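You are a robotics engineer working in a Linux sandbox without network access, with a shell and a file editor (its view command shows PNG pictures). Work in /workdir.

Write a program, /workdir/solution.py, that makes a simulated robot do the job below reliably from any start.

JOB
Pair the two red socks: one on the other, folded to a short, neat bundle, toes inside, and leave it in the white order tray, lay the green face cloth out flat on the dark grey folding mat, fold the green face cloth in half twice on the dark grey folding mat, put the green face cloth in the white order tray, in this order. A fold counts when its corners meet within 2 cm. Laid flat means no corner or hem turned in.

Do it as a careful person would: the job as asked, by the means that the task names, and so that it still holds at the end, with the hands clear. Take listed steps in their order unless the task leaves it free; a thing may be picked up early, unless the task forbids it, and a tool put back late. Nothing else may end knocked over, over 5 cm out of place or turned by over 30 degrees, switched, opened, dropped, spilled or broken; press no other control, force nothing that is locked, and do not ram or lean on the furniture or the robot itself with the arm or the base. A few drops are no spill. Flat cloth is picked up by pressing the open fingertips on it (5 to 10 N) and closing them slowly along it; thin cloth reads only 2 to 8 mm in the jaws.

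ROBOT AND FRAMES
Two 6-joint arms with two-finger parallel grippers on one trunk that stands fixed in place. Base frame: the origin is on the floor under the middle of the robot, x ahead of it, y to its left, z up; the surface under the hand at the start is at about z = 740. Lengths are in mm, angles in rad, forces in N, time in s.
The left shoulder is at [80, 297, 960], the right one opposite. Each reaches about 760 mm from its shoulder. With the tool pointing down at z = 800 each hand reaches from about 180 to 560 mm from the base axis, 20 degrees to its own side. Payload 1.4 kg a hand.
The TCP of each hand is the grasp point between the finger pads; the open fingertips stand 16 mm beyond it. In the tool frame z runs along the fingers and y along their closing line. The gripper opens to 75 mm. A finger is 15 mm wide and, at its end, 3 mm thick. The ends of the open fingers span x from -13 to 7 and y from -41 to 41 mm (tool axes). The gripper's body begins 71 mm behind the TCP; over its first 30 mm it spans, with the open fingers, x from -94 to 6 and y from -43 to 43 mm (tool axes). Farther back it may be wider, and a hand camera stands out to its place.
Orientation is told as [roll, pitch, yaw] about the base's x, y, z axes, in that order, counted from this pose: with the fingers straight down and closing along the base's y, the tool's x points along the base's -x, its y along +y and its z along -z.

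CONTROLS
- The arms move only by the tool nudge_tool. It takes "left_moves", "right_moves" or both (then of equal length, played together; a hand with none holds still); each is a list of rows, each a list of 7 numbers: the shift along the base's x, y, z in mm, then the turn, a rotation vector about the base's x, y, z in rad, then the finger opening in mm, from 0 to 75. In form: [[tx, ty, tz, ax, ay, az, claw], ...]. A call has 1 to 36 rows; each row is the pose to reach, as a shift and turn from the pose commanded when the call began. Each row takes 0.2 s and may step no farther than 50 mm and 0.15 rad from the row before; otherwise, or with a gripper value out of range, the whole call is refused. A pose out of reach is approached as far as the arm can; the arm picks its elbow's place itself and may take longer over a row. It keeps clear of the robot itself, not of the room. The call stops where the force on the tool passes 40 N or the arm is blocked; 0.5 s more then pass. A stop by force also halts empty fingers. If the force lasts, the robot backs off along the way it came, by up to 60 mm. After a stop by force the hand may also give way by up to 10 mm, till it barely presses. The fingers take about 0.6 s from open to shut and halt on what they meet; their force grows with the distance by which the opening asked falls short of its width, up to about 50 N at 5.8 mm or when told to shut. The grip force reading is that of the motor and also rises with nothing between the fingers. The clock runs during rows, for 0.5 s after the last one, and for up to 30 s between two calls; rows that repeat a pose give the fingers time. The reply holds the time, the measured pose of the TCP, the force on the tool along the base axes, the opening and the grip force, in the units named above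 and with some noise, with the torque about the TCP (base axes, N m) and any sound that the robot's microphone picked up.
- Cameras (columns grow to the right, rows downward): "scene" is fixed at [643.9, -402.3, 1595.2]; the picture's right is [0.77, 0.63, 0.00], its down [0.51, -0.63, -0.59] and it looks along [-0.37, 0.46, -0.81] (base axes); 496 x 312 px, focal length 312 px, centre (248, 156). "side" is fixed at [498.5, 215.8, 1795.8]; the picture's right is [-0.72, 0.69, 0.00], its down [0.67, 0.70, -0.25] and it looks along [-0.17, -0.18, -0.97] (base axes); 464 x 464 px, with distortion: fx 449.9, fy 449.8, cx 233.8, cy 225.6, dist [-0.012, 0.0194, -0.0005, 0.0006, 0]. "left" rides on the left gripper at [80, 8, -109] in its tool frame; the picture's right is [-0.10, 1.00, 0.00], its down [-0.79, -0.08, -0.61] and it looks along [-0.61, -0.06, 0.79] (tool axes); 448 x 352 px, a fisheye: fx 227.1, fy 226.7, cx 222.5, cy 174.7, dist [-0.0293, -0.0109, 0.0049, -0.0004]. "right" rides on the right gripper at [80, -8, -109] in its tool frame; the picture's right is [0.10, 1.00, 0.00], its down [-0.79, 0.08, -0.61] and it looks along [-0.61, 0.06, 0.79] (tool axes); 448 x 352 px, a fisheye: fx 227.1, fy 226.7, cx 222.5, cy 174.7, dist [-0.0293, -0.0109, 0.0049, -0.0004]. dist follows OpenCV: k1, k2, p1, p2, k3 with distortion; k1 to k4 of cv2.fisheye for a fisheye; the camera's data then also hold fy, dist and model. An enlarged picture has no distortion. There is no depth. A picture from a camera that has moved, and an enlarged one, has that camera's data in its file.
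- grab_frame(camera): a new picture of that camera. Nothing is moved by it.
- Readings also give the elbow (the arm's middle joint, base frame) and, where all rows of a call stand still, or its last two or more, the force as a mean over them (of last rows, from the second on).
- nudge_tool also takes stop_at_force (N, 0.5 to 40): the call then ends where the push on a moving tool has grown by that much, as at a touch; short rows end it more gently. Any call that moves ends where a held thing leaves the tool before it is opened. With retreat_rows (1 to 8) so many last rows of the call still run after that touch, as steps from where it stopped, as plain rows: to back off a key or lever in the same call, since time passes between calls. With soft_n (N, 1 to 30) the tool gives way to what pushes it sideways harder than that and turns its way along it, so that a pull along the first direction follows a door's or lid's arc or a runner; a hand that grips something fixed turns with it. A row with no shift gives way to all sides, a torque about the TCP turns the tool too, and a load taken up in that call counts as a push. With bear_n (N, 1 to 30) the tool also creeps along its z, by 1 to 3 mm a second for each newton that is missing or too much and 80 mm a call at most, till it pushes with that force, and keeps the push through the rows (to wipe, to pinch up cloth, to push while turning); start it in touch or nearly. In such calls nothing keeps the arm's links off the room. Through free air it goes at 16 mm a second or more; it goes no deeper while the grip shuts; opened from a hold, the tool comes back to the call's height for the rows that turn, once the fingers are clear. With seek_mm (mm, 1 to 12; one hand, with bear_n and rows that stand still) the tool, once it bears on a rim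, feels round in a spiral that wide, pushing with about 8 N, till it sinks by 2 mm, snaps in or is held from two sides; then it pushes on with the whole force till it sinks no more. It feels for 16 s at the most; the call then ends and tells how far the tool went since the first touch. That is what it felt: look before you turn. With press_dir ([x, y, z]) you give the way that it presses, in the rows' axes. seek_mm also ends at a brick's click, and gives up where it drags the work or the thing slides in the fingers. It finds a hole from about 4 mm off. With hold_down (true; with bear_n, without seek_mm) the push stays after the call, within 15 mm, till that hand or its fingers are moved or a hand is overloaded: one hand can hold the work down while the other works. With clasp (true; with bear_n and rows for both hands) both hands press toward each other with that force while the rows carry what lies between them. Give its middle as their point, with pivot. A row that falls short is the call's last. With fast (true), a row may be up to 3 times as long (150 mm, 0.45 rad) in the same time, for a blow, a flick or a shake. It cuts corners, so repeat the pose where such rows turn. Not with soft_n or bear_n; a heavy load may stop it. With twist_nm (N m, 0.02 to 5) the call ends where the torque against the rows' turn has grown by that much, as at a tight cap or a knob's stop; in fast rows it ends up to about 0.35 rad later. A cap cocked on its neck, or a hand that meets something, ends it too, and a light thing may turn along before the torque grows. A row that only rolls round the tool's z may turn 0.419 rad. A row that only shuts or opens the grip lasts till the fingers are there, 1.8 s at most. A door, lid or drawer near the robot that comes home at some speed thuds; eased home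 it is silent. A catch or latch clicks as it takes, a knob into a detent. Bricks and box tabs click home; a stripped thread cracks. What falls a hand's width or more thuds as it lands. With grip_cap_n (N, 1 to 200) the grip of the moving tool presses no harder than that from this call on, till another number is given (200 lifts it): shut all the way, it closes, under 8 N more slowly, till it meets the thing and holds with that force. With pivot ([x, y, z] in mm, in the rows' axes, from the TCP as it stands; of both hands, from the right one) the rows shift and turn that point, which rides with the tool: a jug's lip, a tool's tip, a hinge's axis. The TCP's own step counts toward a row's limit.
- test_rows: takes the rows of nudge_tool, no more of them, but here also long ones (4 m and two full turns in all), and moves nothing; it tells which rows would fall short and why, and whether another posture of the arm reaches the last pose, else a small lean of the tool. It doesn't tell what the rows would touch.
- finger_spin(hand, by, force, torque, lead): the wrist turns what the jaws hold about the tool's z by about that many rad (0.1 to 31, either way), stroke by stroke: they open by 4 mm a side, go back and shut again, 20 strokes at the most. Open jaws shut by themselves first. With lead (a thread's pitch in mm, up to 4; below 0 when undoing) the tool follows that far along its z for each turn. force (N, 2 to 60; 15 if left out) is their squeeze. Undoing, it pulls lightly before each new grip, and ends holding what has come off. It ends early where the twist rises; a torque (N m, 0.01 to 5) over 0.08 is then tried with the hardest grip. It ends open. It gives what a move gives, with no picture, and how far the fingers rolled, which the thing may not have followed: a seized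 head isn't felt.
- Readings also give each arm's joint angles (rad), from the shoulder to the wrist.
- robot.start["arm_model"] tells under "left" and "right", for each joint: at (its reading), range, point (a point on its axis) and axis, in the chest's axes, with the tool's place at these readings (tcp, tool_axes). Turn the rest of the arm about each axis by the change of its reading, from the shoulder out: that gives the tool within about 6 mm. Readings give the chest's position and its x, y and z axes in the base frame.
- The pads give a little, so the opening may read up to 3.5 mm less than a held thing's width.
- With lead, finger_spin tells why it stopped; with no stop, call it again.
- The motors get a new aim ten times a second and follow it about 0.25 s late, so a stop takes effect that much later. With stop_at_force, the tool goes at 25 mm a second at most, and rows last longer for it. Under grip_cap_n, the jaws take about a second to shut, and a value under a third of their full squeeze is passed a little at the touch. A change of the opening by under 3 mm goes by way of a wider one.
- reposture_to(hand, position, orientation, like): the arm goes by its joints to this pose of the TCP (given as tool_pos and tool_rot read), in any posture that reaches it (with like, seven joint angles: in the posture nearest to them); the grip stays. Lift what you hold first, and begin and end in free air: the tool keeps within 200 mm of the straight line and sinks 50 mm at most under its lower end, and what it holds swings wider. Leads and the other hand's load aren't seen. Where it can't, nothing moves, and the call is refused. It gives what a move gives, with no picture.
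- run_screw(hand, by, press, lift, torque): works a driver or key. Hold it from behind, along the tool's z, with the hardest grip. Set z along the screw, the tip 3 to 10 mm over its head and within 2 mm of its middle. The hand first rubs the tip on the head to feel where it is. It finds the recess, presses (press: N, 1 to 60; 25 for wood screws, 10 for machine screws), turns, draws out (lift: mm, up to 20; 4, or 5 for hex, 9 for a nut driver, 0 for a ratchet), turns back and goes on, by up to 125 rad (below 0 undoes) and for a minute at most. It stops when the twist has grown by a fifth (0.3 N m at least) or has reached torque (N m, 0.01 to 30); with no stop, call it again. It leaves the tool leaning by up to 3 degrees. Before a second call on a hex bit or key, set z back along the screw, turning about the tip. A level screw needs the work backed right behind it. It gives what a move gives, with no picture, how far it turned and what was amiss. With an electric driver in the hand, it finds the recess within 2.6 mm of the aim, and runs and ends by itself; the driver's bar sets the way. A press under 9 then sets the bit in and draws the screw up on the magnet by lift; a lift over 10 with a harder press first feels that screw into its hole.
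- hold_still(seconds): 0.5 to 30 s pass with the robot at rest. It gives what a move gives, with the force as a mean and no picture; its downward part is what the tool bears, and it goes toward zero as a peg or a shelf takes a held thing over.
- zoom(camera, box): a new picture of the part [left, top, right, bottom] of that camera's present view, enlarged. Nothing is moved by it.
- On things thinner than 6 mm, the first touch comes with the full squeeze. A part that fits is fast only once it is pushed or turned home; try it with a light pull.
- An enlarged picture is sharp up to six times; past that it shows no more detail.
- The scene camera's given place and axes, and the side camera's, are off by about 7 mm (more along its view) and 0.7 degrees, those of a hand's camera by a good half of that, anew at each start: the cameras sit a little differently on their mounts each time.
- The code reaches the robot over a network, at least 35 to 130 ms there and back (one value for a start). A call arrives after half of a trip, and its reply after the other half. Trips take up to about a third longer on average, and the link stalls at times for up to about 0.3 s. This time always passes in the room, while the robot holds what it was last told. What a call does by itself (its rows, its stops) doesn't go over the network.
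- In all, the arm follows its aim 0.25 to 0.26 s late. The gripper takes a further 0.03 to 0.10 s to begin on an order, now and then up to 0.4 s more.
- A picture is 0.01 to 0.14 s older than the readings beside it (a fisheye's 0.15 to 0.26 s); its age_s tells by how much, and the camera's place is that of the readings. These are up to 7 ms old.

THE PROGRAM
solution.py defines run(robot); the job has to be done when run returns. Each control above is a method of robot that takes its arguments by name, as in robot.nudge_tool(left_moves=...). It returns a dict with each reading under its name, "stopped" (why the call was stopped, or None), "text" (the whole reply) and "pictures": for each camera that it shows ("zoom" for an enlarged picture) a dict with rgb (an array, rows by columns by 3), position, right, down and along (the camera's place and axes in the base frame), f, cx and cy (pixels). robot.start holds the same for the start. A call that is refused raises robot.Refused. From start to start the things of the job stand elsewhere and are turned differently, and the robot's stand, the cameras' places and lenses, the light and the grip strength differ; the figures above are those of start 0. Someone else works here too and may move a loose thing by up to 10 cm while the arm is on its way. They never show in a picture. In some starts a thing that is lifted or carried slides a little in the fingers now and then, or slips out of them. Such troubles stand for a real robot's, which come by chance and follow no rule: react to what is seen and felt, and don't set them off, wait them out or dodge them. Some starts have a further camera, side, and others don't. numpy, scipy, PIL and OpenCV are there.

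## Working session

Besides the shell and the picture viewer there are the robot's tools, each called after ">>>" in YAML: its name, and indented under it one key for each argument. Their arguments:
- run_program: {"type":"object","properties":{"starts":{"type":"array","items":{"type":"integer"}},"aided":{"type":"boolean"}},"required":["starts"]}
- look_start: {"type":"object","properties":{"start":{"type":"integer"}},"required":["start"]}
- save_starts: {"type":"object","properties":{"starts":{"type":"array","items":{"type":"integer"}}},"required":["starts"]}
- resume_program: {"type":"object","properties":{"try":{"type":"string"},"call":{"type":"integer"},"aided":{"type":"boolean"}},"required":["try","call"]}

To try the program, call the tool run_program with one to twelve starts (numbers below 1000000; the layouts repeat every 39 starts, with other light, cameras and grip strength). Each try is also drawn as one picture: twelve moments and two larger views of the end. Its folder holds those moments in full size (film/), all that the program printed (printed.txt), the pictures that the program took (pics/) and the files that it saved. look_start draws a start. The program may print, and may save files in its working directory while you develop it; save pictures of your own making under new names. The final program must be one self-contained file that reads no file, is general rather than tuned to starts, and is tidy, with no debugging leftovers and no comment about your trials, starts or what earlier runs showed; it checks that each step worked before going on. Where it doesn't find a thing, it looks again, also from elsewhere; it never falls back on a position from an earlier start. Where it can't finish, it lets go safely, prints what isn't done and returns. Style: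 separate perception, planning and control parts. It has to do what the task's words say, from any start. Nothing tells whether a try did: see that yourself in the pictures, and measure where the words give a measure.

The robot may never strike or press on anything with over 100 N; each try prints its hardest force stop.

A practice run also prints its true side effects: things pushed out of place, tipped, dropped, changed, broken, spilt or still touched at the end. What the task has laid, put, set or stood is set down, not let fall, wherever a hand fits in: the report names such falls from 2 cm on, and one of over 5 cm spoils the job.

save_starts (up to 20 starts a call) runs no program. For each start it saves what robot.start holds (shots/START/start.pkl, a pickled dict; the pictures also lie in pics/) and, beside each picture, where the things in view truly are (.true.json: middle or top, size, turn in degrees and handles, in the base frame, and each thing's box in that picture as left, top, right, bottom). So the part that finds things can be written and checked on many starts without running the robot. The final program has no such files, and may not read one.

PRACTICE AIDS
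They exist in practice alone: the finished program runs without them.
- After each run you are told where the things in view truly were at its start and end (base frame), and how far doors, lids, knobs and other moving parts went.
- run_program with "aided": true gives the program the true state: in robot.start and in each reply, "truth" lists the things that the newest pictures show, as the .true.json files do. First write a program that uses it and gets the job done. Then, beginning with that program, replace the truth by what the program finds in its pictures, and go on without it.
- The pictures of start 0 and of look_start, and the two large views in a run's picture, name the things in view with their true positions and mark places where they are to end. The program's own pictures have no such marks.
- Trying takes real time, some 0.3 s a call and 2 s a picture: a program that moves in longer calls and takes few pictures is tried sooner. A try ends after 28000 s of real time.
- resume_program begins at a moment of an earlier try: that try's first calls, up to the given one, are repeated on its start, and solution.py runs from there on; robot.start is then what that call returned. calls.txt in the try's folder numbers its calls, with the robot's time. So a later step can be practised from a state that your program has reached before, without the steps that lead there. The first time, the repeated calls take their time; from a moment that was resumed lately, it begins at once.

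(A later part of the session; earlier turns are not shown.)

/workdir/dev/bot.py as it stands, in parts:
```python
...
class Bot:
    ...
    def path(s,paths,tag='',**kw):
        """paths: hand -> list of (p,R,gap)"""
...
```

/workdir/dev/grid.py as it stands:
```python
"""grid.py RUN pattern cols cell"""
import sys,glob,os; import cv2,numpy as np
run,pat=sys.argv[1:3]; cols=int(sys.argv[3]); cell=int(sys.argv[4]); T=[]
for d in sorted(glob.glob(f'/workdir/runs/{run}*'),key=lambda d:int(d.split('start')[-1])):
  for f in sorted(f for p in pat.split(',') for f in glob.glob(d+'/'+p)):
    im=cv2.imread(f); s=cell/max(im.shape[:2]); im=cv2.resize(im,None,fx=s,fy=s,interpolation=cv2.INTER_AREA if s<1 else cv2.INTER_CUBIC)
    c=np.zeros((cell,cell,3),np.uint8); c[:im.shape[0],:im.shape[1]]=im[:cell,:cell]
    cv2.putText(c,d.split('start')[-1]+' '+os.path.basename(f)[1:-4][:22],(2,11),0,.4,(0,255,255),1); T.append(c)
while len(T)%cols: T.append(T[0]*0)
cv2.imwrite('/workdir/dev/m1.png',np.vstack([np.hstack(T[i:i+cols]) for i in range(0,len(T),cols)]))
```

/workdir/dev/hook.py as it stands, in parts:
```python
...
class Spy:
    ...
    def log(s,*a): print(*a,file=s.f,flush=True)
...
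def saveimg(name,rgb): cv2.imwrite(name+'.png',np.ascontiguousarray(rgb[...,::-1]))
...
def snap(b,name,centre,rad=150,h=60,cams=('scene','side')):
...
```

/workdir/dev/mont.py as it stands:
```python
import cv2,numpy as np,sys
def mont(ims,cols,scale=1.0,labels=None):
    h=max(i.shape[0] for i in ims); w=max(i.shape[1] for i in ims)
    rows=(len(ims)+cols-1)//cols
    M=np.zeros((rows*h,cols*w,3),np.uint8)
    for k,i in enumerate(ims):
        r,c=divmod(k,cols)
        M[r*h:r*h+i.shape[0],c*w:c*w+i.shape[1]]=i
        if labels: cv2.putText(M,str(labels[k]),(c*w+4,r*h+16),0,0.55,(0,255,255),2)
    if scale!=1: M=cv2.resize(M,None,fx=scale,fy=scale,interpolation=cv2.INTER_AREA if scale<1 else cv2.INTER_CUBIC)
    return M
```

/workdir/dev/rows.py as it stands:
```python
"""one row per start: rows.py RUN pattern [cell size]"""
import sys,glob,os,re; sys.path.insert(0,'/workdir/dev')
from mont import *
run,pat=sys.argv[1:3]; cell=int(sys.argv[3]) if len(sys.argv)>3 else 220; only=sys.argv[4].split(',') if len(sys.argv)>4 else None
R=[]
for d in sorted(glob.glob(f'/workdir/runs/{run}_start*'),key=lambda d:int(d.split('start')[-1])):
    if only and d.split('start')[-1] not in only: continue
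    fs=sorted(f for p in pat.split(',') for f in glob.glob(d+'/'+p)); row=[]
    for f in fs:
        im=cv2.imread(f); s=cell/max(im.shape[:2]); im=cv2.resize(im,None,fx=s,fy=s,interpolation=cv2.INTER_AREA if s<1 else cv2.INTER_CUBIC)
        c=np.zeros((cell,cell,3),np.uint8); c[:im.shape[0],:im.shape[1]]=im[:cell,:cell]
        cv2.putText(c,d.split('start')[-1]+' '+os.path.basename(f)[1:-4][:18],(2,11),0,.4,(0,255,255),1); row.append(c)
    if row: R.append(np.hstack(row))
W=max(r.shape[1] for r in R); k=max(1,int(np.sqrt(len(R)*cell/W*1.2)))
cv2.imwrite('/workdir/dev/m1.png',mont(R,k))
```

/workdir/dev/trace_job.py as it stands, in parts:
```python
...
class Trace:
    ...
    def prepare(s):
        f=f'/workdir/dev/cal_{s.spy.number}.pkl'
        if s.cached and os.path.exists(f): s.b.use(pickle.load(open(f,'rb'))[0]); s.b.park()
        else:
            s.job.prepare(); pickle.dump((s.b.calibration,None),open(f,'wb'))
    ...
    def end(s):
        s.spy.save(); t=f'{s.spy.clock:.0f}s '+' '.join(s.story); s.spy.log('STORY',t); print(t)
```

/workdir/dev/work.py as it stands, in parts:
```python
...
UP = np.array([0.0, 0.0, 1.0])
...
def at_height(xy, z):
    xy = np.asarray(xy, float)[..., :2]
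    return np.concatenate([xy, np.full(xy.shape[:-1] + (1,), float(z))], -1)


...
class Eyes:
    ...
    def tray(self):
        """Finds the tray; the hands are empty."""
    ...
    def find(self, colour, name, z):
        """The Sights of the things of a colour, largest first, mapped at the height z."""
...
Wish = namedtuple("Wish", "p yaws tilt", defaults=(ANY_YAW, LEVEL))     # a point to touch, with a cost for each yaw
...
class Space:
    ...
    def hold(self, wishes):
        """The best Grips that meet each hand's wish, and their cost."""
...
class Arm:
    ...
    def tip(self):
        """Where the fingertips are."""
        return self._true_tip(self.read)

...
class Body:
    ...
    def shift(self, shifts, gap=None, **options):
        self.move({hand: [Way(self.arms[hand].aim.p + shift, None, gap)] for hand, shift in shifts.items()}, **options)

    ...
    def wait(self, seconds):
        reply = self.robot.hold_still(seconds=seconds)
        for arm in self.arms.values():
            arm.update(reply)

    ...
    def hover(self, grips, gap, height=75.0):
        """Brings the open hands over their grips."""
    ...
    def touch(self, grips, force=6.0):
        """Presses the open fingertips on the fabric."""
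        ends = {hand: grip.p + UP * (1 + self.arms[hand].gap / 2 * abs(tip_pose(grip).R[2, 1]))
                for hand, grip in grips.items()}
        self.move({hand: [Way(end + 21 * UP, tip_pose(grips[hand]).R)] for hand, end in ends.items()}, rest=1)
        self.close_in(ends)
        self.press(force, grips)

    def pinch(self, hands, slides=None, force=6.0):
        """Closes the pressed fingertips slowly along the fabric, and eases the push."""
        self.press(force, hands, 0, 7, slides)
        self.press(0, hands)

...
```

```bash
cd /workdir && python3 dev/grid.py 018 "s0[7-9]*.png,s1*.png" 8 190 >/dev/null; python3 dev/rows.py 018 "s0[7-9]*.png,s1*.png" 230 1,6; grep -h "LOOK\|DO " runs/018_start1/log.txt | tail -17 | cut -c1-170
```

```text
== DO drag -1.0 r[ 470.1 -304.7]y-20l4>[436.3  24.7]y-20
== LOOK 7 call 93 226 249 171 232 t88 d6028 m-245 y-31 at [ 555.2 -350.5] tray [498. 216.]
== DO drag -1.1 r[ 454.  -303.5]y-20l4>[436.7  24.8]y-20
== LOOK 8 call 107 275 276 271 268 t5 d15 m-103 y-31 at [ 478.  -144.8] tray [498. 216.]
== DO lay_out -2.3 l[437.3  21.4]y-115l8>[344.2  55.6]y-90 r[ 325.9 -192.8]y60l12>[ 343.9 -190.4]y90
== LOOK 9 call 128 278 281 280 278 t5 d0 m15 y0 at [461.1 -70. ] tray [498. 216.]
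== DO f1 1.3 l[575.9  55.2]y-70l32>[344.3  43.7]y-75 r[ 577.1 -193.4]y80l32>[ 347.1 -202.2]y80
== LOOK 10 call 145 137 289 141 286 t13 d1168 m11 y-1 at [389.6 -75.8] tray [498. 216.]
== DO f2 0.1 r[386.1  45.8]y0l12>[ 392.8 -197.6]y0
== LOOK 11 call 161 140 155 155 151 t18 d2110 m-3 y-3 at [ 388.3 -153.4] tray [498. 216.]
== DO stow_packet 0.2 l[ 340.8 -153.4]y-90l12>[374. 216.]y-90
== LOOK 12 call 179 145 122 136 175 t22 d2325 m-227 y-5 at [423.1 223.8] tray [498. 216.]
== DO drag -0.9 r[465.8 161.3]y50l32>[ 465.5 -162.3]y50
== LOOK 13 call 193 89 256 144 241 t23 d4798 m13 y-12 at [444.  -80.8] tray [498. 216.]
== DO lay_out -0.6 l[414.4   2.5]y-80l16>[344.2  55.6]y-85 r[ 397.4 -200.4]y75l16>[ 343.9 -190.4]y85
== LOOK 14 call 221 267 127 180 371 t34 d320 m-39 y35 at [368.4 -45.8] tray [496. 224.]
== DO lay_out -1.3 l[384.5  74.6]y-80l20>[344.2  55.6]y-100 r[476.  -68.3]y120l20>[ 343.9 -190.4]y90
```

View /workdir/dev/m1.png

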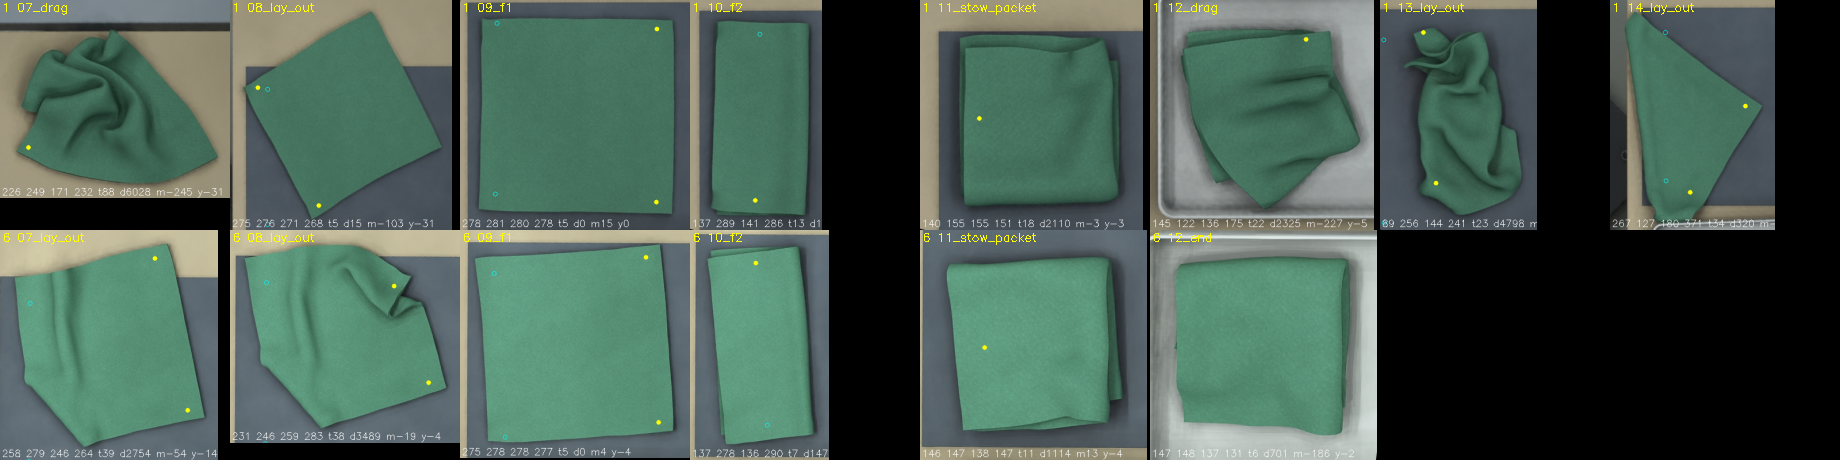

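```bash
cd /workdir && cat > dev/pinches.py <<'EOF'
import sys,glob,re
run=sys.argv[1]; only=sys.argv[2].split(',') if len(sys.argv)>2 else None
for d in sorted(glob.glob(f'/workdir/runs/{run}_start*'),key=lambda d:int(d.split('start')[-1])):
    L=open(d+'/log.txt').read().split('\n'); out=[]
    for i,l in enumerate(L):
        if l.startswith('== DO'):
            tag=l.split()[2]
            if only and tag not in only: continue
            blk=[]
            for m in L[i+1:]:
                if m.startswith('== ') or m.startswith('SETBACK'): break
                if m.startswith('#'): blk.append({h:(int(n),float(p.split()[2]),float(f),float(g),int(gf)) for h,n,p,f,g,gf in re.findall(r'([LR])(\d+) \[([^\]]*)\] Fz=(\S+) g=([\d.]+)/(-?\d+)',m)}|{'stop':'STOP' in m})
            for h in 'LR':
                b=[x[h]+(x['stop'],) for x in blk if h in x]; k=next((k for k,x in enumerate(b) if x[3]<26 and k>2),None)
                if k and k+2<len(b): out.append(f"{tag[:6]}{h} z{b[k][1]-742:.0f} F{b[k-1][2]:.0f} g{b[k][3]:.1f}/{b[k][4]} up{b[k+2][1]-742:.0f} F{b[k+2][2]:.0f} g{b[k+2][3]:.1f}"+(' SLIP' if any(x[5] for x in b) else ''))
    print(d.split('start')[-1],' | '.join(out))
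EOF
python3 dev/pinches.py 018; grep -h -A5 "L7 \|R7 " runs/007_start{2,6}/log.txt | head -12 | cut -c1-150
```

```text
0 stackL z0 F8 g3.3/50 up66 F-3 g3.3 SLIP | stackR z3 F10 g3.5/17 up37 F-16 g3.2 SLIP | draw_oR z3 F10 g2.7/50 up6 F-3 g2.7 SLIP | draw_oL z0 F8 g4.3/16 up11 F-3 g4.3 | draw_oL z1 F6 g5.1/10 up18 F-4 g4.6 SLIP | draw_oL z2 F9 g5.0/8 up9 F-4 g4.5 SLIP | draw_oL z4 F9 g4.3/50 up14 F-2 g4.3 | draw_oL z3 F10 g7.8/39 up14 F-3 g7.9
1 stackL z-0 F9 g3.0/12 up57 F-3 g3.0 | stackR z-1 F8 g3.7/7 up58 F-3 g3.7 | toeL z3 F10 g3.0/52 up25 F-1 g3.0 | cuffR z2 F9 g4.0/7 up27 F-1 g3.9 | stow_bL z1 F10 g10.9/52 up106 F-2 g10.8 | dragR z-2 F7 g0.3/40 up6 F0 g0.3 SLIP | dragR z-2 F8 g5.4/7 up5 F-3 g5.2 | lay_ouL z-1 F8 g4.1/52 up4 F-3 g4.1 | lay_ouR z2 F8 g2.5/52 up17 F-4 g2.4 | f1L z-0 F8 g2.9/11 up39 F-0 g3.1 | f1R z1 F8 g3.8/6 up51 F0 g1.8 | f2R z5 F9 g4.9/15 up52 F0 g4.6 | stow_pL z11 F10 g8.2/27 up23 F-2 g6.9 | dragR z12 F11 g6.6/16 up19 F-2 g6.2 | lay_ouL z2 F9 g6.6/14 up7 F-2 g6.1 | lay_ouR z2 F8 g4.2/13 up14 F-4 g3.7 | lay_ouL z-0 F8 g2.9/52 up14 F-3 g2.8 | lay_ouR z0 F10 g4.0/35 up5 F-2 g3.8
2 stackL z-6 F8 g3.4/10 up56 F-2 g3.4 | stackR z-1 F7 g3.8/10 up60 F-3 g3.8 | toeL z-2 F7 g3.0/59 up24 F-1 g3.0 | cuffR z2 F9 g3.0/59 up26 F-1 g3.0 | stow_bL z-3 F8 g11.2/59 up65 F-21 g10.9
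3 stackL z0 F8 g3.1/55 up67 F-3 g3.1 | stackR z5 F11 g4.3/7 up64 F-3 g3.8 | toeL z0 F10 g3.8/18 up33 F-1 g3.7 | cuffL z-1 F6 g1.4/55 up22 F-3 g1.4 | cuffL z-4 F7 g1.8/55 up16 F-3 g1.8 | cuffL z3 F7 g6.6/20 up11 F-1 g6.6 | cuffL z2 F6 g7.4/15 up8 F-1 g7.4 | cuffL z1 F7 g6.4/14 up15 F0 g4.4
4 stackL z-0 F8 g3.9/8 up65 F-4 g3.6 | stackR z4 F11 g4.2/9 up38 F-18 g2.2 | toeL z0 F10 g2.5/51 up12 F-4 g2.5 | toeL z-0 F8 g2.4/51 up8 F-3 g2.4 | draw_oL z-1 F8 g6.2/14 up4 F-2 g6.1 | draw_oR z5 F11 g6.2/8 up10 F-2 g6.0 SLIP | draw_oL z-0 F9 g5.2/11 up11 F-3 g5.3 SLIP | draw_oL z-0 F8 g5.9/10 up11 F-3 g5.9 SLIP
5 stackL z-0 F10 g3.3/10 up55 F-3 g3.0 | stackR z1 F9 g3.7/7 up58 F-3 g3.7 | toeL z2 F9 g4.8/6 up27 F-2 g3.1 | cuffL z-1 F8 g3.7/21 up17 F-2 g3.7 | draw_oR z6 F10 g5.4/6 up14 F-0 g3.5 | draw_oL z0 F10 g4.2/8 up24 F-0 g4.2 | draw_oL z3 F10 g5.4/12 up9 F-1 g5.3
6 stackL z-1 F3 g2.9/24 up59 F-2 g2.9 | stackR z0 F9 g2.8/51 up60 F-2 g2.8 | toeL z-0 F8 g3.0/51 up29 F-1 g3.0 | cuffL z-1 F7 g4.8/12 up23 F-3 g4.4 | stow_bL z-4 F6 g10.6/48 up106 F-4 g10.5 | dragL z2 F9 g3.4/12 up8 F-3 g3.4 | lay_ouL z-2 F8 g0.1/40 up4 F-2 g0.1 | lay_ouR z-2 F6 g3.5/41 up3 F-2 g3.7 | lay_ouL z-1 F8 g3.3/15 up5 F-3 g2.9 | lay_ouR z1 F9 g3.9/11 up8 F-3 g3.0 | f1L z-2 F6 g2.5/11 up49 F-0 g2.5 | f1R z0 F9 g3.5/32 up49 F-0 g2.6 | f2L z3 F8 g3.9/51 up52 F1 g3.7 | stow_pL z7 F9 g7.7/30 up29 F-3 g7.2
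7 stackL z-0 F6 g3.1/52 up65 F-3 g3.1 | stackR z3 F13 g2.4/52 up65 F-3 g2.4 | toeL z-1 F8 g3.2/52 up22 F-1 g3.1 | cuffL z-1 F8 g5.2/13 up21 F-4 g5.0 | stow_bL z-1 F8 g9.8/51 up102 F-4 g8.3 | draw_oL z3 F16 g4.8/52 up10 F-2 g4.9 | draw_oL z-2 F7 g8.5/37 up4 F-3 g8.5 | draw_oL z2 F10 g9.5/52 up16 F-4 g9.3
8 stackL z0 F10 g3.7/6 up53 F-4 g3.4 SLIP | stackR z-2 F7 g3.5/14 up26 F-12 g3.4 SLIP | stackL z-1 F9 g3.7/17 up68 F-2 g3.6 | stackR z-1 F8 g2.9/53 up26 F-13 g2.9 | toeL z-0 F8 g2.2/53 up7 F-3 g2.2 | toeL z2 F9 g2.5/45 up18 F-1 g2.0 | toeL z1 F8 g4.1/6 up11 F-1 g4.2 | toeR z-1 F8 g3.4/53 up-0 F0 g3.3 | toeL z1 F11 g2.4/53 up12 F1 g2.4
11 stackL z-1 F9 g3.9/12 up56 F-3 g3.9 SLIP | stackR z-0 F8 g3.3/15 up27 F-10 g3.3 SLIP | draw_oL z1 F10 g4.1/13 up12 F-3 g4.0 | draw_oL z-0 F8 g4.7/8 up11 F-3 g4.3 SLIP | draw_oL z0 F8 g4.0/57 up11 F-2 g4.0 | draw_oL z0 F8 g4.4/7 up13 F-2 g3.0 | draw_oL z-1 F8 g4.4/57 up13 F-3 g4.4 | draw_oL z2 F9 g7.1/26 up8 F-3 g7.0 SLIP
#6 [11|21] nudge  L7 [574.7  63.8 740.6] Fz=7.4 g=3.4/8 R7 [ 476.9 -121.6  740.7] Fz=7.7 g=3.9/10
#7 [12|25] nudge  L2 [575.7  63.1 742.6] Fz=2.1 g=3.4/7 R2 [ 477.3 -120.9  741.5] Fz=3.2 g=3.9/10
#8 [15|40] nudge  L11 [416.6  84.1 766.6] Fz=-1.0 g=3.4/7 R11 [327.2 -98.4 773.7] Fz=1.1 g=3.9/10
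#9 [16|45] nudge  L2 [425.8  80.9 763.6] Fz=2.9 g=3.4/7 R2 [327.7 -99.3 755.4] Fz=3.5 g=3.9/10
#10 [17|50] nudge  L2 [419.1  85.  752.3] Fz=3.0 g=3.4/7 R2 [ 326.  -100.8  749.6] Fz=2.8 g=3.9/10
#11 [19|56] nudge  L5 [419.7  84.8 752.4] Fz=3.5 g=38.1/0 R5 [ 325.5 -102.3  748.9] Fz=2.1 g=37.4/0
--
#18 [31|89] nudge  R7 [ 303.  -116.8  740.3] Fz=0.5 g=6.9/8
#19 [32|94] nudge  R2 [ 303.4 -115.6  740.9] Fz=-3.3 g=6.9/8
#20 [34|102] nudge  R4 [364.7 -61.8 814.1] Fz=-0.5 g=6.8/8
#22 [35|110] nudge  R5 [393.7 -27.7 805.2] Fz=0.1 g=6.7/7 !right hand out of reach,: row 3 (row 3: joint 4 at its end (1 is at the shoulder); short by
#23 [36|115] nudge  R2 [391.8 -30.2 807.6] Fz=0.5 g=59.8/0 !right hand out of reach,: row 2 (row 2: joint 4 at its end (1 is at the shoulder); short b
```

```bash
cd /workdir && sed -n '12,18p' runs/018_start11/calls.txt | cut -c1-120; cp solution.py dev/sol_job.py; cat > solution.py <<'EOF'
import sys; sys.path.insert(0,'/workdir/dev')
from trace_job import *
from hook import snap
def run(robot):
    T=Trace(robot,resume=True); b=T.b; p=b.arms['right'].tip.p; print(p)
    snap(b,'a',p,60,50,('scene','side','right'))
    saveimg('s02_z',robot.zoom(camera='right',box=[150,110,300,230])['pictures']['zoom']['rgb'])
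    b.wait(2); T.spy.log(T.spy.rec[-1])
EOF
```

```text
12 17.6 s nudge_tool
13 20.0 s nudge_tool
14 20.9 s nudge_tool
15 22.5 s nudge_tool
16 24.1 s nudge_tool
17 24.9 s nudge_tool
18 28.6 s nudge_tool
```

>>> resume_program:
  try: "018_start11"
  call: 15

```text
start 11: the program ran to its end; ended at 26 s after 6 calls; force stops 0; side effects: red sock1 is still touched; picture: runs/019_start11/film.png
truly, at the start (base frame, mm): white order tray top [559.0, 441.0, 744.0], turned -89.0 degrees; red sock middle [387.0, 130.0, 746.0]; red sock middle [537.0, 110.0, 746.0]; green face cloth middle [458.0, -149.0, 759.0]; dark grey folding mat top [450.0, 130.0, 742.0], turned 90.0 degrees; white order tray middle [559.0, 441.0, 760.0], turned 91.0 degrees; brown folding box lid flap middle [430.0, -357.0, 741.0], turned to 0.0 degrees (shut 90.0, open 0.0)
truly, at the end (base frame, mm): white order tray top [559.0, 441.0, 744.0], turned -89.0 degrees; red sock middle [387.0, 130.0, 746.0]; red sock middle [526.0, 112.0, 793.0]; green face cloth middle [458.0, -149.0, 759.0]; dark grey folding mat top [450.0, 130.0, 742.0], turned 90.0 degrees; white order tray middle [559.0, 441.0, 760.0], turned 91.0 degrees; brown folding box lid flap middle [430.0, -357.0, 741.0], turned to 0.0 degrees (shut 90.0, open 0.0)
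truly, parts that move: brown folding box lid flap turns from 90 (shut) to 0 (open) degrees: 0 at the start, 0 to 0 on the way, 0 at the end; brown folding box left back ear turns from 90 (shut) to 0 (open) degrees: 0 at the start, 0 to 0 on the way, 0 at the end; brown folding box left lid wing turns from 90 (shut) to 0 (open) degrees: 0 at the start, 0 to 0 on the way, 0 at the end; brown folding box left side turns from 90 (shut) to 0 (open) degrees: -0 at the start, -0 to -0 on the way, -0 at the end; brown folding box back wall turns from 90 (shut) to 0 (open) degrees: -0 at the start, -0 to -0 on the way, -0 at the end; brown folding box lid turns from 90 (shut) to 0 (open) degrees: 0 at the start, 0 to 0 on the way, 0 at the end; brown folding box right lid wing turns from 90 (shut) to 0 (open) degrees: 0 at the start, 0 to 0 on the way, 0 at the end; brown folding box right back ear turns from 90 (shut) to 0 (open) degrees: 0 at the start, 0 to 0 on the way, 0 at the end
[480.9  31.3 800. ]
```

```bash
cd /workdir && for r in 008 010 011; do for d in runs/${r}_start*; do echo -n "${d#runs/}:$(grep -c ' [LR]7 .*g=[0-9]\.' $d/log.txt)/$(grep -c 'left the tool' $d/log.txt) "; done; echo; done; grep -B2 "left the tool" runs/01[01]_start*/log.txt | cut -c6-175 | head -30; echo; grep -h -B1 "STOP.*left the tool" runs/018_start{0,4,11}/log.txt | cut -c1-110
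```

```text
008_start0:1/0 008_start1:1/0 008_start10:1/0 008_start11:1/0 008_start12:1/0 008_start2:1/0 008_start3:1/0 008_start4:1/0 008_start5:1/0 008_start6:1/0 008_start7:1/0 008_start8:1/0 
010_start0:5/0 010_start1:5/0 010_start11:5/1 010_start12:5/0 010_start2:5/0 010_start4:5/1 010_start7:5/1 010_start8:5/2 
011_start0:12/4 011_start1:7/2 011_start10:8/1 011_start12:7/0 011_start13:13/1 011_start2:9/0 011_start3:7/1 011_start5:7/1 011_start6:9/0 011_start7:8/0 011_start8:7/0 011_start9:7/1 
010_start11/log.txt-#85 [152|330] nudge  L7 [547.4 254.5 741.6] Fz=10.4 g=0.7/4 R7 [556.7  14.4 743.1] Fz=8.8 g=3.2/25
010_start11/log.txt-#86 [154|332] nudge  L2 [547.8 254.8 742.8] Fz=4.9 g=0.6/3 R2 [558.2  15.5 744.3] Fz=3.9 g=3.2/25
010_start11/log.txt:#87 [155|335] nudge  L9 [551.4 252.5 780.5] Fz=0.7 g=0.1/0 R9 [560.9  14.9 784.9] Fz=1.4 g=2.6/24 STOP stopped in row 4 (left hand): the held thing le

010_start4/log.txt-#66 [113|250] nudge  L7 [283.4 -39.4 744.4] Fz=10.3 g=4.9/5 R7 [532.5 -33.  744.8] Fz=11.6 g=3.4/8
010_start4/log.txt-#67 [114|255] nudge  L2 [283.6 -40.6 746.2] Fz=4.2 g=0.2/40 R2 [533.2 -32.8 746.6] Fz=5.7 g=3.7/8
010_start4/log.txt:#68 [116|259] nudge  L16 [280.7 -30.4 775.2] Fz=0.4 g=0.2/39 R16 [538.2 -34.1 782.7] Fz=1.5 g=2.9/5 STOP stopped in row 4 (left hand): the held thing l

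010_start7/log.txt-#84 [155|352] nudge  L7 [505.1 -27.3 742. ] Fz=11.1 g=0.9/4 R7 [262.4 -16.2 744.6] Fz=8.1 g=3.4/14
010_start7/log.txt-#85 [156|354] nudge  L2 [505.5 -27.6 744.6] Fz=4.9 g=0.4/2 R2 [262.6 -15.6 745.8] Fz=3.6 g=3.4/13
010_start7/log.txt:#86 [158|357] nudge  L17 [503.9 -25.2 773.6] Fz=0.5 g=0.1/0 R17 [251.8 -27.9 771.8] Fz=0.1 g=3.0/13 STOP stopped in row 4 (left hand): the held thing l

010_start8/log.txt-#65 [112|243] nudge  L7 [ 318.3 -111.5  745.1] Fz=9.6 g=3.1/7 R7 [ 561.6 -123.6  740.8] Fz=12.0 g=4.0/11
010_start8/log.txt-#66 [113|247] nudge  L2 [ 319.  -112.7  746.5] Fz=5.0 g=2.9/5 R2 [ 562.3 -123.2  742.5] Fz=4.5 g=3.9/11
010_start8/log.txt:#67 [114|252] nudge  L15 [ 321.2 -102.5  776.8] Fz=1.7 g=0.0/40 R15 [ 558.4 -127.3  770.2] Fz=0.3 g=3.8/10 STOP stopped in row 4 (left hand): the held 

010_start8/log.txt-#102 [176|432] nudge  L7 [330.5 114.2 743.8] Fz=9.7 g=6.0/22 R7 [471.7 -46.1 742.5] Fz=9.7 g=0.1/4
010_start8/log.txt-#103 [178|437] nudge  L2 [330.8 113.9 744.6] Fz=5.3 g=6.0/22 R2 [472.2 -45.7 743.7] Fz=3.8 g=0.1/3
010_start8/log.txt:#104 [179|442] nudge  L11 [326.8 117.5 777.8] Fz=0.2 g=4.5/53 R11 [466.4 -50.9 767.7] Fz=-0.1 g=0.1/2 STOP stopped in row 4 (right hand): the held thin

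011_start0/log.txt-#160 [242|615] nudge  L7 [396.5 221.3 742.7] Fz=10.9 g=2.2/6 R7 [378.5 -10.3 746.5] Fz=11.3 g=5.0/50
011_start0/log.txt-#161 [243|619] nudge  L2 [397.  221.2 743.6] Fz=5.8 g=1.7/4 R2 [379.  -10.1 747. ] Fz=7.4 g=5.0/50
011_start0/log.txt:#162 [244|625] nudge  L3 [389.3 224.1 748.1] Fz=-0.2 g=0.0/39 R3 [377.8 -10.4 748.9] Fz=0.9 g=5.0/49 STOP stopped in row 3 (left hand): the held thing 

011_start0/log.txt-#173 [265|668] nudge  L7 [404. 218. 743.] Fz=9.2 g=4.1/6 R7 [372.5 -13.1 746.9] Fz=10.4 g=6.0/21
011_start0/log.txt-#174 [266|671] nudge  L2 [404.7 218.1 743.6] Fz=4.8 g=3.8/5 R2 [373.  -12.6 747.5] Fz=6.6 g=6.0/22
011_start0/log.txt:#175 [267|676] nudge  L3 [397.4 221.  748.8] Fz=-0.5 g=0.0/39 R3 [372.1 -13.1 749.7] Fz=-0.2 g=5.2/50 STOP stopped in row 3 (left hand): the held thing

011_start0/log.txt-#204 [310|766] nudge  L7 [251.  229.8 743.6] Fz=13.1 g=0.6/6 R7 [279.8   4.7 747.6] Fz=13.0 g=0.8/6
011_start0/log.txt-#205 [311|769] nudge  L2 [251.4 229.6 744.1] Fz=6.9 g=0.6/4 R2 [279.9   5.4 748.2] Fz=8.3 g=0.6/4

#15 [28|111] nudge  L5 [320.7 234.1 807.6] Fz=-3.4 g=3.3/50 R5 [225.2  48.2 779.4] Fz=-15.9 g=3.2/16
#16 [30|123] nudge  L14 [421.3 199.3 805.1] Fz=-2.3 g=3.3/50 R14 [350.7  27.  810.8] Fz=-2.4 g=0.1/0 STOP stop
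--
#69 [112|448] nudge  L3 [332.3 200.9 759.5] Fz=-3.8 g=4.6/9
#70 [114|475] nudge  L29 [ 354.4  203.5 1041.9] Fz=1.2 g=0.0/38 STOP stopped in row 9 (left hand): the held th
--
#84 [133|545] nudge  L3 [302.7  80.5 751.3] Fz=-3.7 g=4.5/6
#85 [135|553] nudge  L25 [309.5  73.  849.6] Fz=-0.8 g=0.0/39 STOP stopped in row 4 (left hand): the held thin
--
#102 [156|981] nudge  L3 [382.  110.4 752.7] Fz=-3.3 g=5.3/10
#103 [157|1007] nudge  L27 [387.8 108.4 863.8] Fz=-0.9 g=0.1/39 STOP stopped in row 5 (left hand): the held th
--
#117 [177|1134] nudge  L3 [402.5 126.2 753.2] Fz=-3.3 g=5.9/9
#118 [179|1177] nudge  L27 [405.  124.  864.7] Fz=-0.4 g=0.2/40 STOP stopped in row 5 (left hand): the held th
--
#15 [22|68] nudge  L5 [569.8 214.3 798.4] Fz=-3.0 g=3.9/12 R5 [471.3  32.6 769.2] Fz=-10.5 g=3.3/15
#16 [24|78] nudge  L11 [487.5 208.1 813.8] Fz=1.1 g=3.9/12 R11 [403.1  29.9 817.3] Fz=0.3 g=0.7/0 STOP stopped
--
#51 [78|283] nudge  L3 [398.4 204.7 752.9] Fz=-3.2 g=4.3/7
#52 [80|303] nudge  L27 [ 411.6  186.  1046.4] Fz=2.3 g=0.1/44 STOP stopped in row 9 (left hand): the held thi
--
#120 [184|898] nudge  L3 [322.7  21.9 750.1] Fz=-3.1 g=7.0/26
#121 [186|933] nudge  L23 [ 381.4   -4.6 1063. ] Fz=-1.3 g=0.1/44 STOP stopped in row 11 (left hand): the held
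```

```bash
cd /workdir
cat > solution.py <<'EOF'
import sys; sys.path.insert(0,'/workdir/dev')
from trace_job import *
def run(robot):
    T=Trace(robot); T.prepare(); b=T.b; j=T.job; j.eyes.tray(); n=T.spy.number; r=T.spy
    S=j.eyes.find(green_mask,'',746)[0]
    def row(*gaps,**k):
        r.nudge_tool(right_moves=[[0,0,1.5*((len(gaps)-1-i)%2),0,0,0,g] for i,g in enumerate(gaps)],**k); r.log('   ^',gaps,k)
    for k,d in enumerate(([0,30],[40,0],[-35,-10])):
        G,_=b.space.hold({'right':Wish(at_height(S.centre+d,742))})
        b.hover(G,40,50); b.touch(G)
        if k==2: row(40,40,grip_cap_n=45)
        b.pinch(G)
        if k==0: row(0,0); row(1,0,0); row(b.arms['right'].opening+3.5,0,0,0)
        if k==1: row(0,0,grip_cap_n=45); row(0,0,0,0); row(0,0,grip_cap_n=200)
        b.shift({'right':UP*30},speed=100,rest=2); b.shift({'right':-UP*20},gap=40)
    T.end()
EOF
```

```text
(no output)
```

>>> run_program:
  starts: [2,8]

```text
start 2: the program ran to its end; ended at 49 s after 36 calls; force stops 0; side effects: face cloth is still touched; picture: runs/020_start2/film.png
truly, at the start (base frame, mm): white order tray top [450.0, 265.0, 744.0], turned 90.0 degrees; red sock middle [387.0, -20.0, 746.0]; red sock middle [537.0, -40.0, 746.0]; green face cloth middle [414.0, -303.0, 760.0]; dark grey folding mat top [450.0, -20.0, 742.0], turned 90.0 degrees; white order tray middle [450.0, 265.0, 760.0], turned -90.0 degrees; brown folding box lid flap middle [430.0, -507.0, 741.0], turned to 0.0 degrees (shut 90.0, open 0.0)
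truly, at the end (base frame, mm): white order tray top [450.0, 265.0, 744.0], turned 90.0 degrees; red sock middle [387.0, -20.0, 746.0]; red sock middle [537.0, -40.0, 746.0]; green face cloth middle [405.0, -305.0, 756.0]; dark grey folding mat top [450.0, -20.0, 742.0], turned 90.0 degrees; brown folding box lid flap middle [430.0, -507.0, 741.0], turned to 0.0 degrees (shut 90.0, open 0.0); brown folding box left lid wing middle [328.0, -597.0, 741.0], turned to 0.0 degrees (shut 90.0, open 0.0); brown folding box lid middle [430.0, -600.0, 741.0], turned to 0.0 degrees (shut 90.0, open 0.0); brown folding box right lid wing middle [532.0, -597.0, 741.0], turned to 0.0 degrees (shut 90.0, open 0.0); blue t-shirt middle [504.0, 670.0, 742.0]; white order tray middle [450.0, 265.0, 760.0], turned -90.0 degrees; brown folding box back wall middle [430.0, -698.0, 741.0], turned to -0.0 degrees (shut 90.0, open 0.0); brown folding box left back ear middle [317.0, -699.0, 741.0], turned to 0.0 degrees (shut 90.0, open 0.0); brown folding box right back ear middle [543.0, -699.0, 741.0], turned to 0.0 degrees (shut 90.0, open 0.0)
truly, parts that move: brown folding box lid flap turns from 90 (shut) to 0 (open) degrees: 0 at the start, 0 to 0 on the way, 0 at the end; brown folding box left lid wing turns from 90 (shut) to 0 (open) degrees: 0 at the start, 0 to 0 on the way, 0 at the end; brown folding box lid turns from 90 (shut) to 0 (open) degrees: 0 at the start, 0 to 0 on the way, 0 at the end; brown folding box left back ear turns from 90 (shut) to 0 (open) degrees: 0 at the start, 0 to 0 on the way, 0 at the end; brown folding box back wall turns from 90 (shut) to 0 (open) degrees: -0 at the start, -0 to -0 on the way, -0 at the end; brown folding box right lid wing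 turns from 90 (shut) to 0 (open) degrees: 0 at the start, 0 to 0 on the way, 0 at the end; brown folding box left side turns from 90 (shut) to 0 (open) degrees: -0 at the start, -0 to -0 on the way, -0 at the end; brown folding box right back ear turns from 90 (shut) to 0 (open) degrees: 0 at the start, 0 to 0 on the way, 0 at the end
49s

start 8: the program ran to its end; ended at 51 s after 36 calls; force stops 0; side effects: face cloth is still touched; picture: runs/020_start8/film.png
truly, at the start (base frame, mm): white order tray top [500.0, 265.0, 744.0], turned 90.0 degrees; red sock middle [437.0, -20.0, 746.0]; red sock middle [587.0, -40.0, 746.0]; green face cloth middle [505.0, -295.0, 759.0]; dark grey folding mat top [500.0, -20.0, 742.0], turned 90.0 degrees; white order tray middle [500.0, 265.0, 760.0], turned -90.0 degrees
truly, at the end (base frame, mm): white order tray top [500.0, 265.0, 744.0], turned 90.0 degrees; red sock middle [437.0, -20.0, 746.0]; red sock middle [587.0, -40.0, 746.0]; green face cloth middle [491.0, -297.0, 754.0]; dark grey folding mat top [500.0, -20.0, 742.0], turned 90.0 degrees; brown folding box lid flap middle [480.0, -507.0, 741.0], turned to 0.0 degrees (shut 90.0, open 0.0); brown folding box lid middle [480.0, -600.0, 741.0], turned to 0.0 degrees (shut 90.0, open 0.0); brown folding box left lid wing middle [378.0, -597.0, 741.0], turned to 0.0 degrees (shut 90.0, open 0.0); brown folding box right lid wing middle [582.0, -597.0, 741.0], turned to 0.0 degrees (shut 90.0, open 0.0); white order tray middle [500.0, 265.0, 760.0], turned -90.0 degrees; blue t-shirt middle [554.0, 670.0, 742.0]; brown folding box back wall middle [480.0, -698.0, 741.0], turned to -0.0 degrees (shut 90.0, open 0.0);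 brown folding box left back ear middle [367.0, -699.0, 741.0], turned to 0.0 degrees (shut 90.0, open 0.0); brown folding box right back ear middle [593.0, -699.0, 741.0], turned to 0.0 degrees (shut 90.0, open 0.0)
truly, parts that move: brown folding box left lid wing turns from 90 (shut) to 0 (open) degrees: 0 at the start, 0 to 0 on the way, 0 at the end; brown folding box lid flap turns from 90 (shut) to 0 (open) degrees: 0 at the start, 0 to 0 on the way, 0 at the end; brown folding box left back ear turns from 90 (shut) to 0 (open) degrees: 0 at the start, 0 to 0 on the way, 0 at the end; brown folding box lid turns from 90 (shut) to 0 (open) degrees: 0 at the start, 0 to 0 on the way, 0 at the end; brown folding box back wall turns from 90 (shut) to 0 (open) degrees: -0 at the start, -0 to -0 on the way, -0 at the end; brown folding box left side turns from 90 (shut) to 0 (open) degrees: -0 at the start, -0 to -0 on the way, -0 at the end; brown folding box right lid wing turns from 90 (shut) to 0 (open) degrees: 0 at the start, 0 to 0 on the way, 0 at the end; brown folding box right back ear turns from 90 (shut) to 0 (open) degrees: 0 at the start, 0 to 0 on the way, 0 at the end
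51s
```

```bash
cd /workdir && for n in 2 8; do grep -v "g=[34][0-9]\." runs/020_start$n/log.txt | cut -c1-130; done
```

```text
== LOOK 1 call 4 176 129 182 162 t28 d5541 m-193 y-12 at [ 411.  -299.2] tray [448. 258.]
#10 [14|29] nudge  R7 [ 411.1 -268.2  742.3] Fz=9.2 g=8.5/52
#11 [15|33] nudge  R2 [ 411.6 -268.5  743.1] Fz=3.6 g=8.5/52
#12 [16|36] nudge  R2 [ 411.6 -268.6  743.2] Fz=4.6 g=8.5/52
   ^ (0, 0) {}
#13 [18|39] nudge  R3 [ 411.6 -268.3  743.2] Fz=3.7 g=8.5/52
   ^ (1, 0, 0) {}
#14 [19|44] nudge  R4 [ 412.6 -268.1  743.2] Fz=3.6 g=8.9/40
   ^ (12.0, 0, 0, 0) {}
#15 [20|49] nudge  R4 [ 403.4 -268.6  755.8] Fz=-2.8 g=8.8/39
#21 [30|68] nudge  R7 [ 454.6 -296.5  743.5] Fz=9.3 g=8.9/18
#22 [30|71] nudge  R2 [ 455.3 -296.3  744.7] Fz=4.4 g=8.8/18
#23 [32|73] nudge {'grip_cap_n': 45} R2 [ 455.4 -296.4  744.8] Fz=4.5 g=6.5/49
   ^ (0, 0) {'grip_cap_n': 45}
#24 [33|76] nudge  R4 [ 455.4 -296.3  744.9] Fz=4.2 g=6.5/49
   ^ (0, 0, 0, 0) {}
#25 [34|79] nudge {'grip_cap_n': 200} R2 [ 455.4 -296.4  744.9] Fz=4.4 g=6.5/50
   ^ (0, 0) {'grip_cap_n': 200}
#26 [35|83] nudge  R4 [ 445.2 -297.1  754.8] Fz=-2.9 g=6.4/50
   ^ (40, 40) {'grip_cap_n': 45}
#33 [46|104] nudge  R7 [ 376.3 -309.6  742.5] Fz=9.6 g=4.3/52
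#34 [47|107] nudge  R2 [ 376.8 -309.6  742.9] Fz=6.0 g=4.3/52
#35 [48|111] nudge  R4 [ 367.3 -309.4  756.8] Fz=-2.2 g=4.2/52
STORY 49s 
== LOOK 1 call 4 175 111 225 156 t38 d4738 m-176 y-1 at [ 511.  -285.4] tray [500. 266.]
#10 [15|25] nudge  R7 [ 511.9 -256.3  738.5] Fz=9.0 g=7.1/30
#11 [16|30] nudge  R2 [ 512.7 -256.7  739.7] Fz=3.8 g=7.1/30
#12 [17|34] nudge  R2 [ 512.7 -256.2  739.7] Fz=4.3 g=7.1/29
   ^ (0, 0) {}
#13 [18|39] nudge  R3 [ 512.7 -256.3  739.8] Fz=3.7 g=7.5/29
   ^ (1, 0, 0) {}
#14 [19|44] nudge  R4 [ 512.8 -256.7  739.9] Fz=4.1 g=6.3/53
   ^ (11.0, 0, 0, 0) {}
#15 [21|49] nudge  R4 [ 502.4 -258.3  747.2] Fz=-3.1 g=6.3/52
#21 [31|69] nudge  R7 [ 552.6 -284.2  743.4] Fz=9.7 g=9.2/53
#22 [32|74] nudge  R2 [ 553.7 -284.3  744.4] Fz=5.5 g=9.1/53
#23 [34|77] nudge {'grip_cap_n': 45} R2 [ 553.8 -284.4  744.6] Fz=5.3 g=9.1/53
   ^ (0, 0) {'grip_cap_n': 45}
#24 [35|82] nudge  R4 [ 553.9 -284.3  744.7] Fz=5.1 g=8.8/53
   ^ (0, 0, 0, 0) {}
#25 [36|85] nudge {'grip_cap_n': 200} R2 [ 553.9 -284.3  744.7] Fz=5.0 g=8.8/53
   ^ (0, 0) {'grip_cap_n': 200}
#26 [38|90] nudge  R4 [ 546.3 -285.6  747.8] Fz=-1.3 g=8.3/53
   ^ (40, 40) {'grip_cap_n': 45}
#33 [48|114] nudge  R7 [ 477.  -294.6  745.5] Fz=9.9 g=7.6/44
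#34 [48|117] nudge  R2 [ 477.6 -294.   746.3] Fz=5.0 g=7.6/44
#35 [50|122] nudge  R4 [ 469.4 -293.8  754.1] Fz=-3.4 g=7.5/42
STORY 51s 
```

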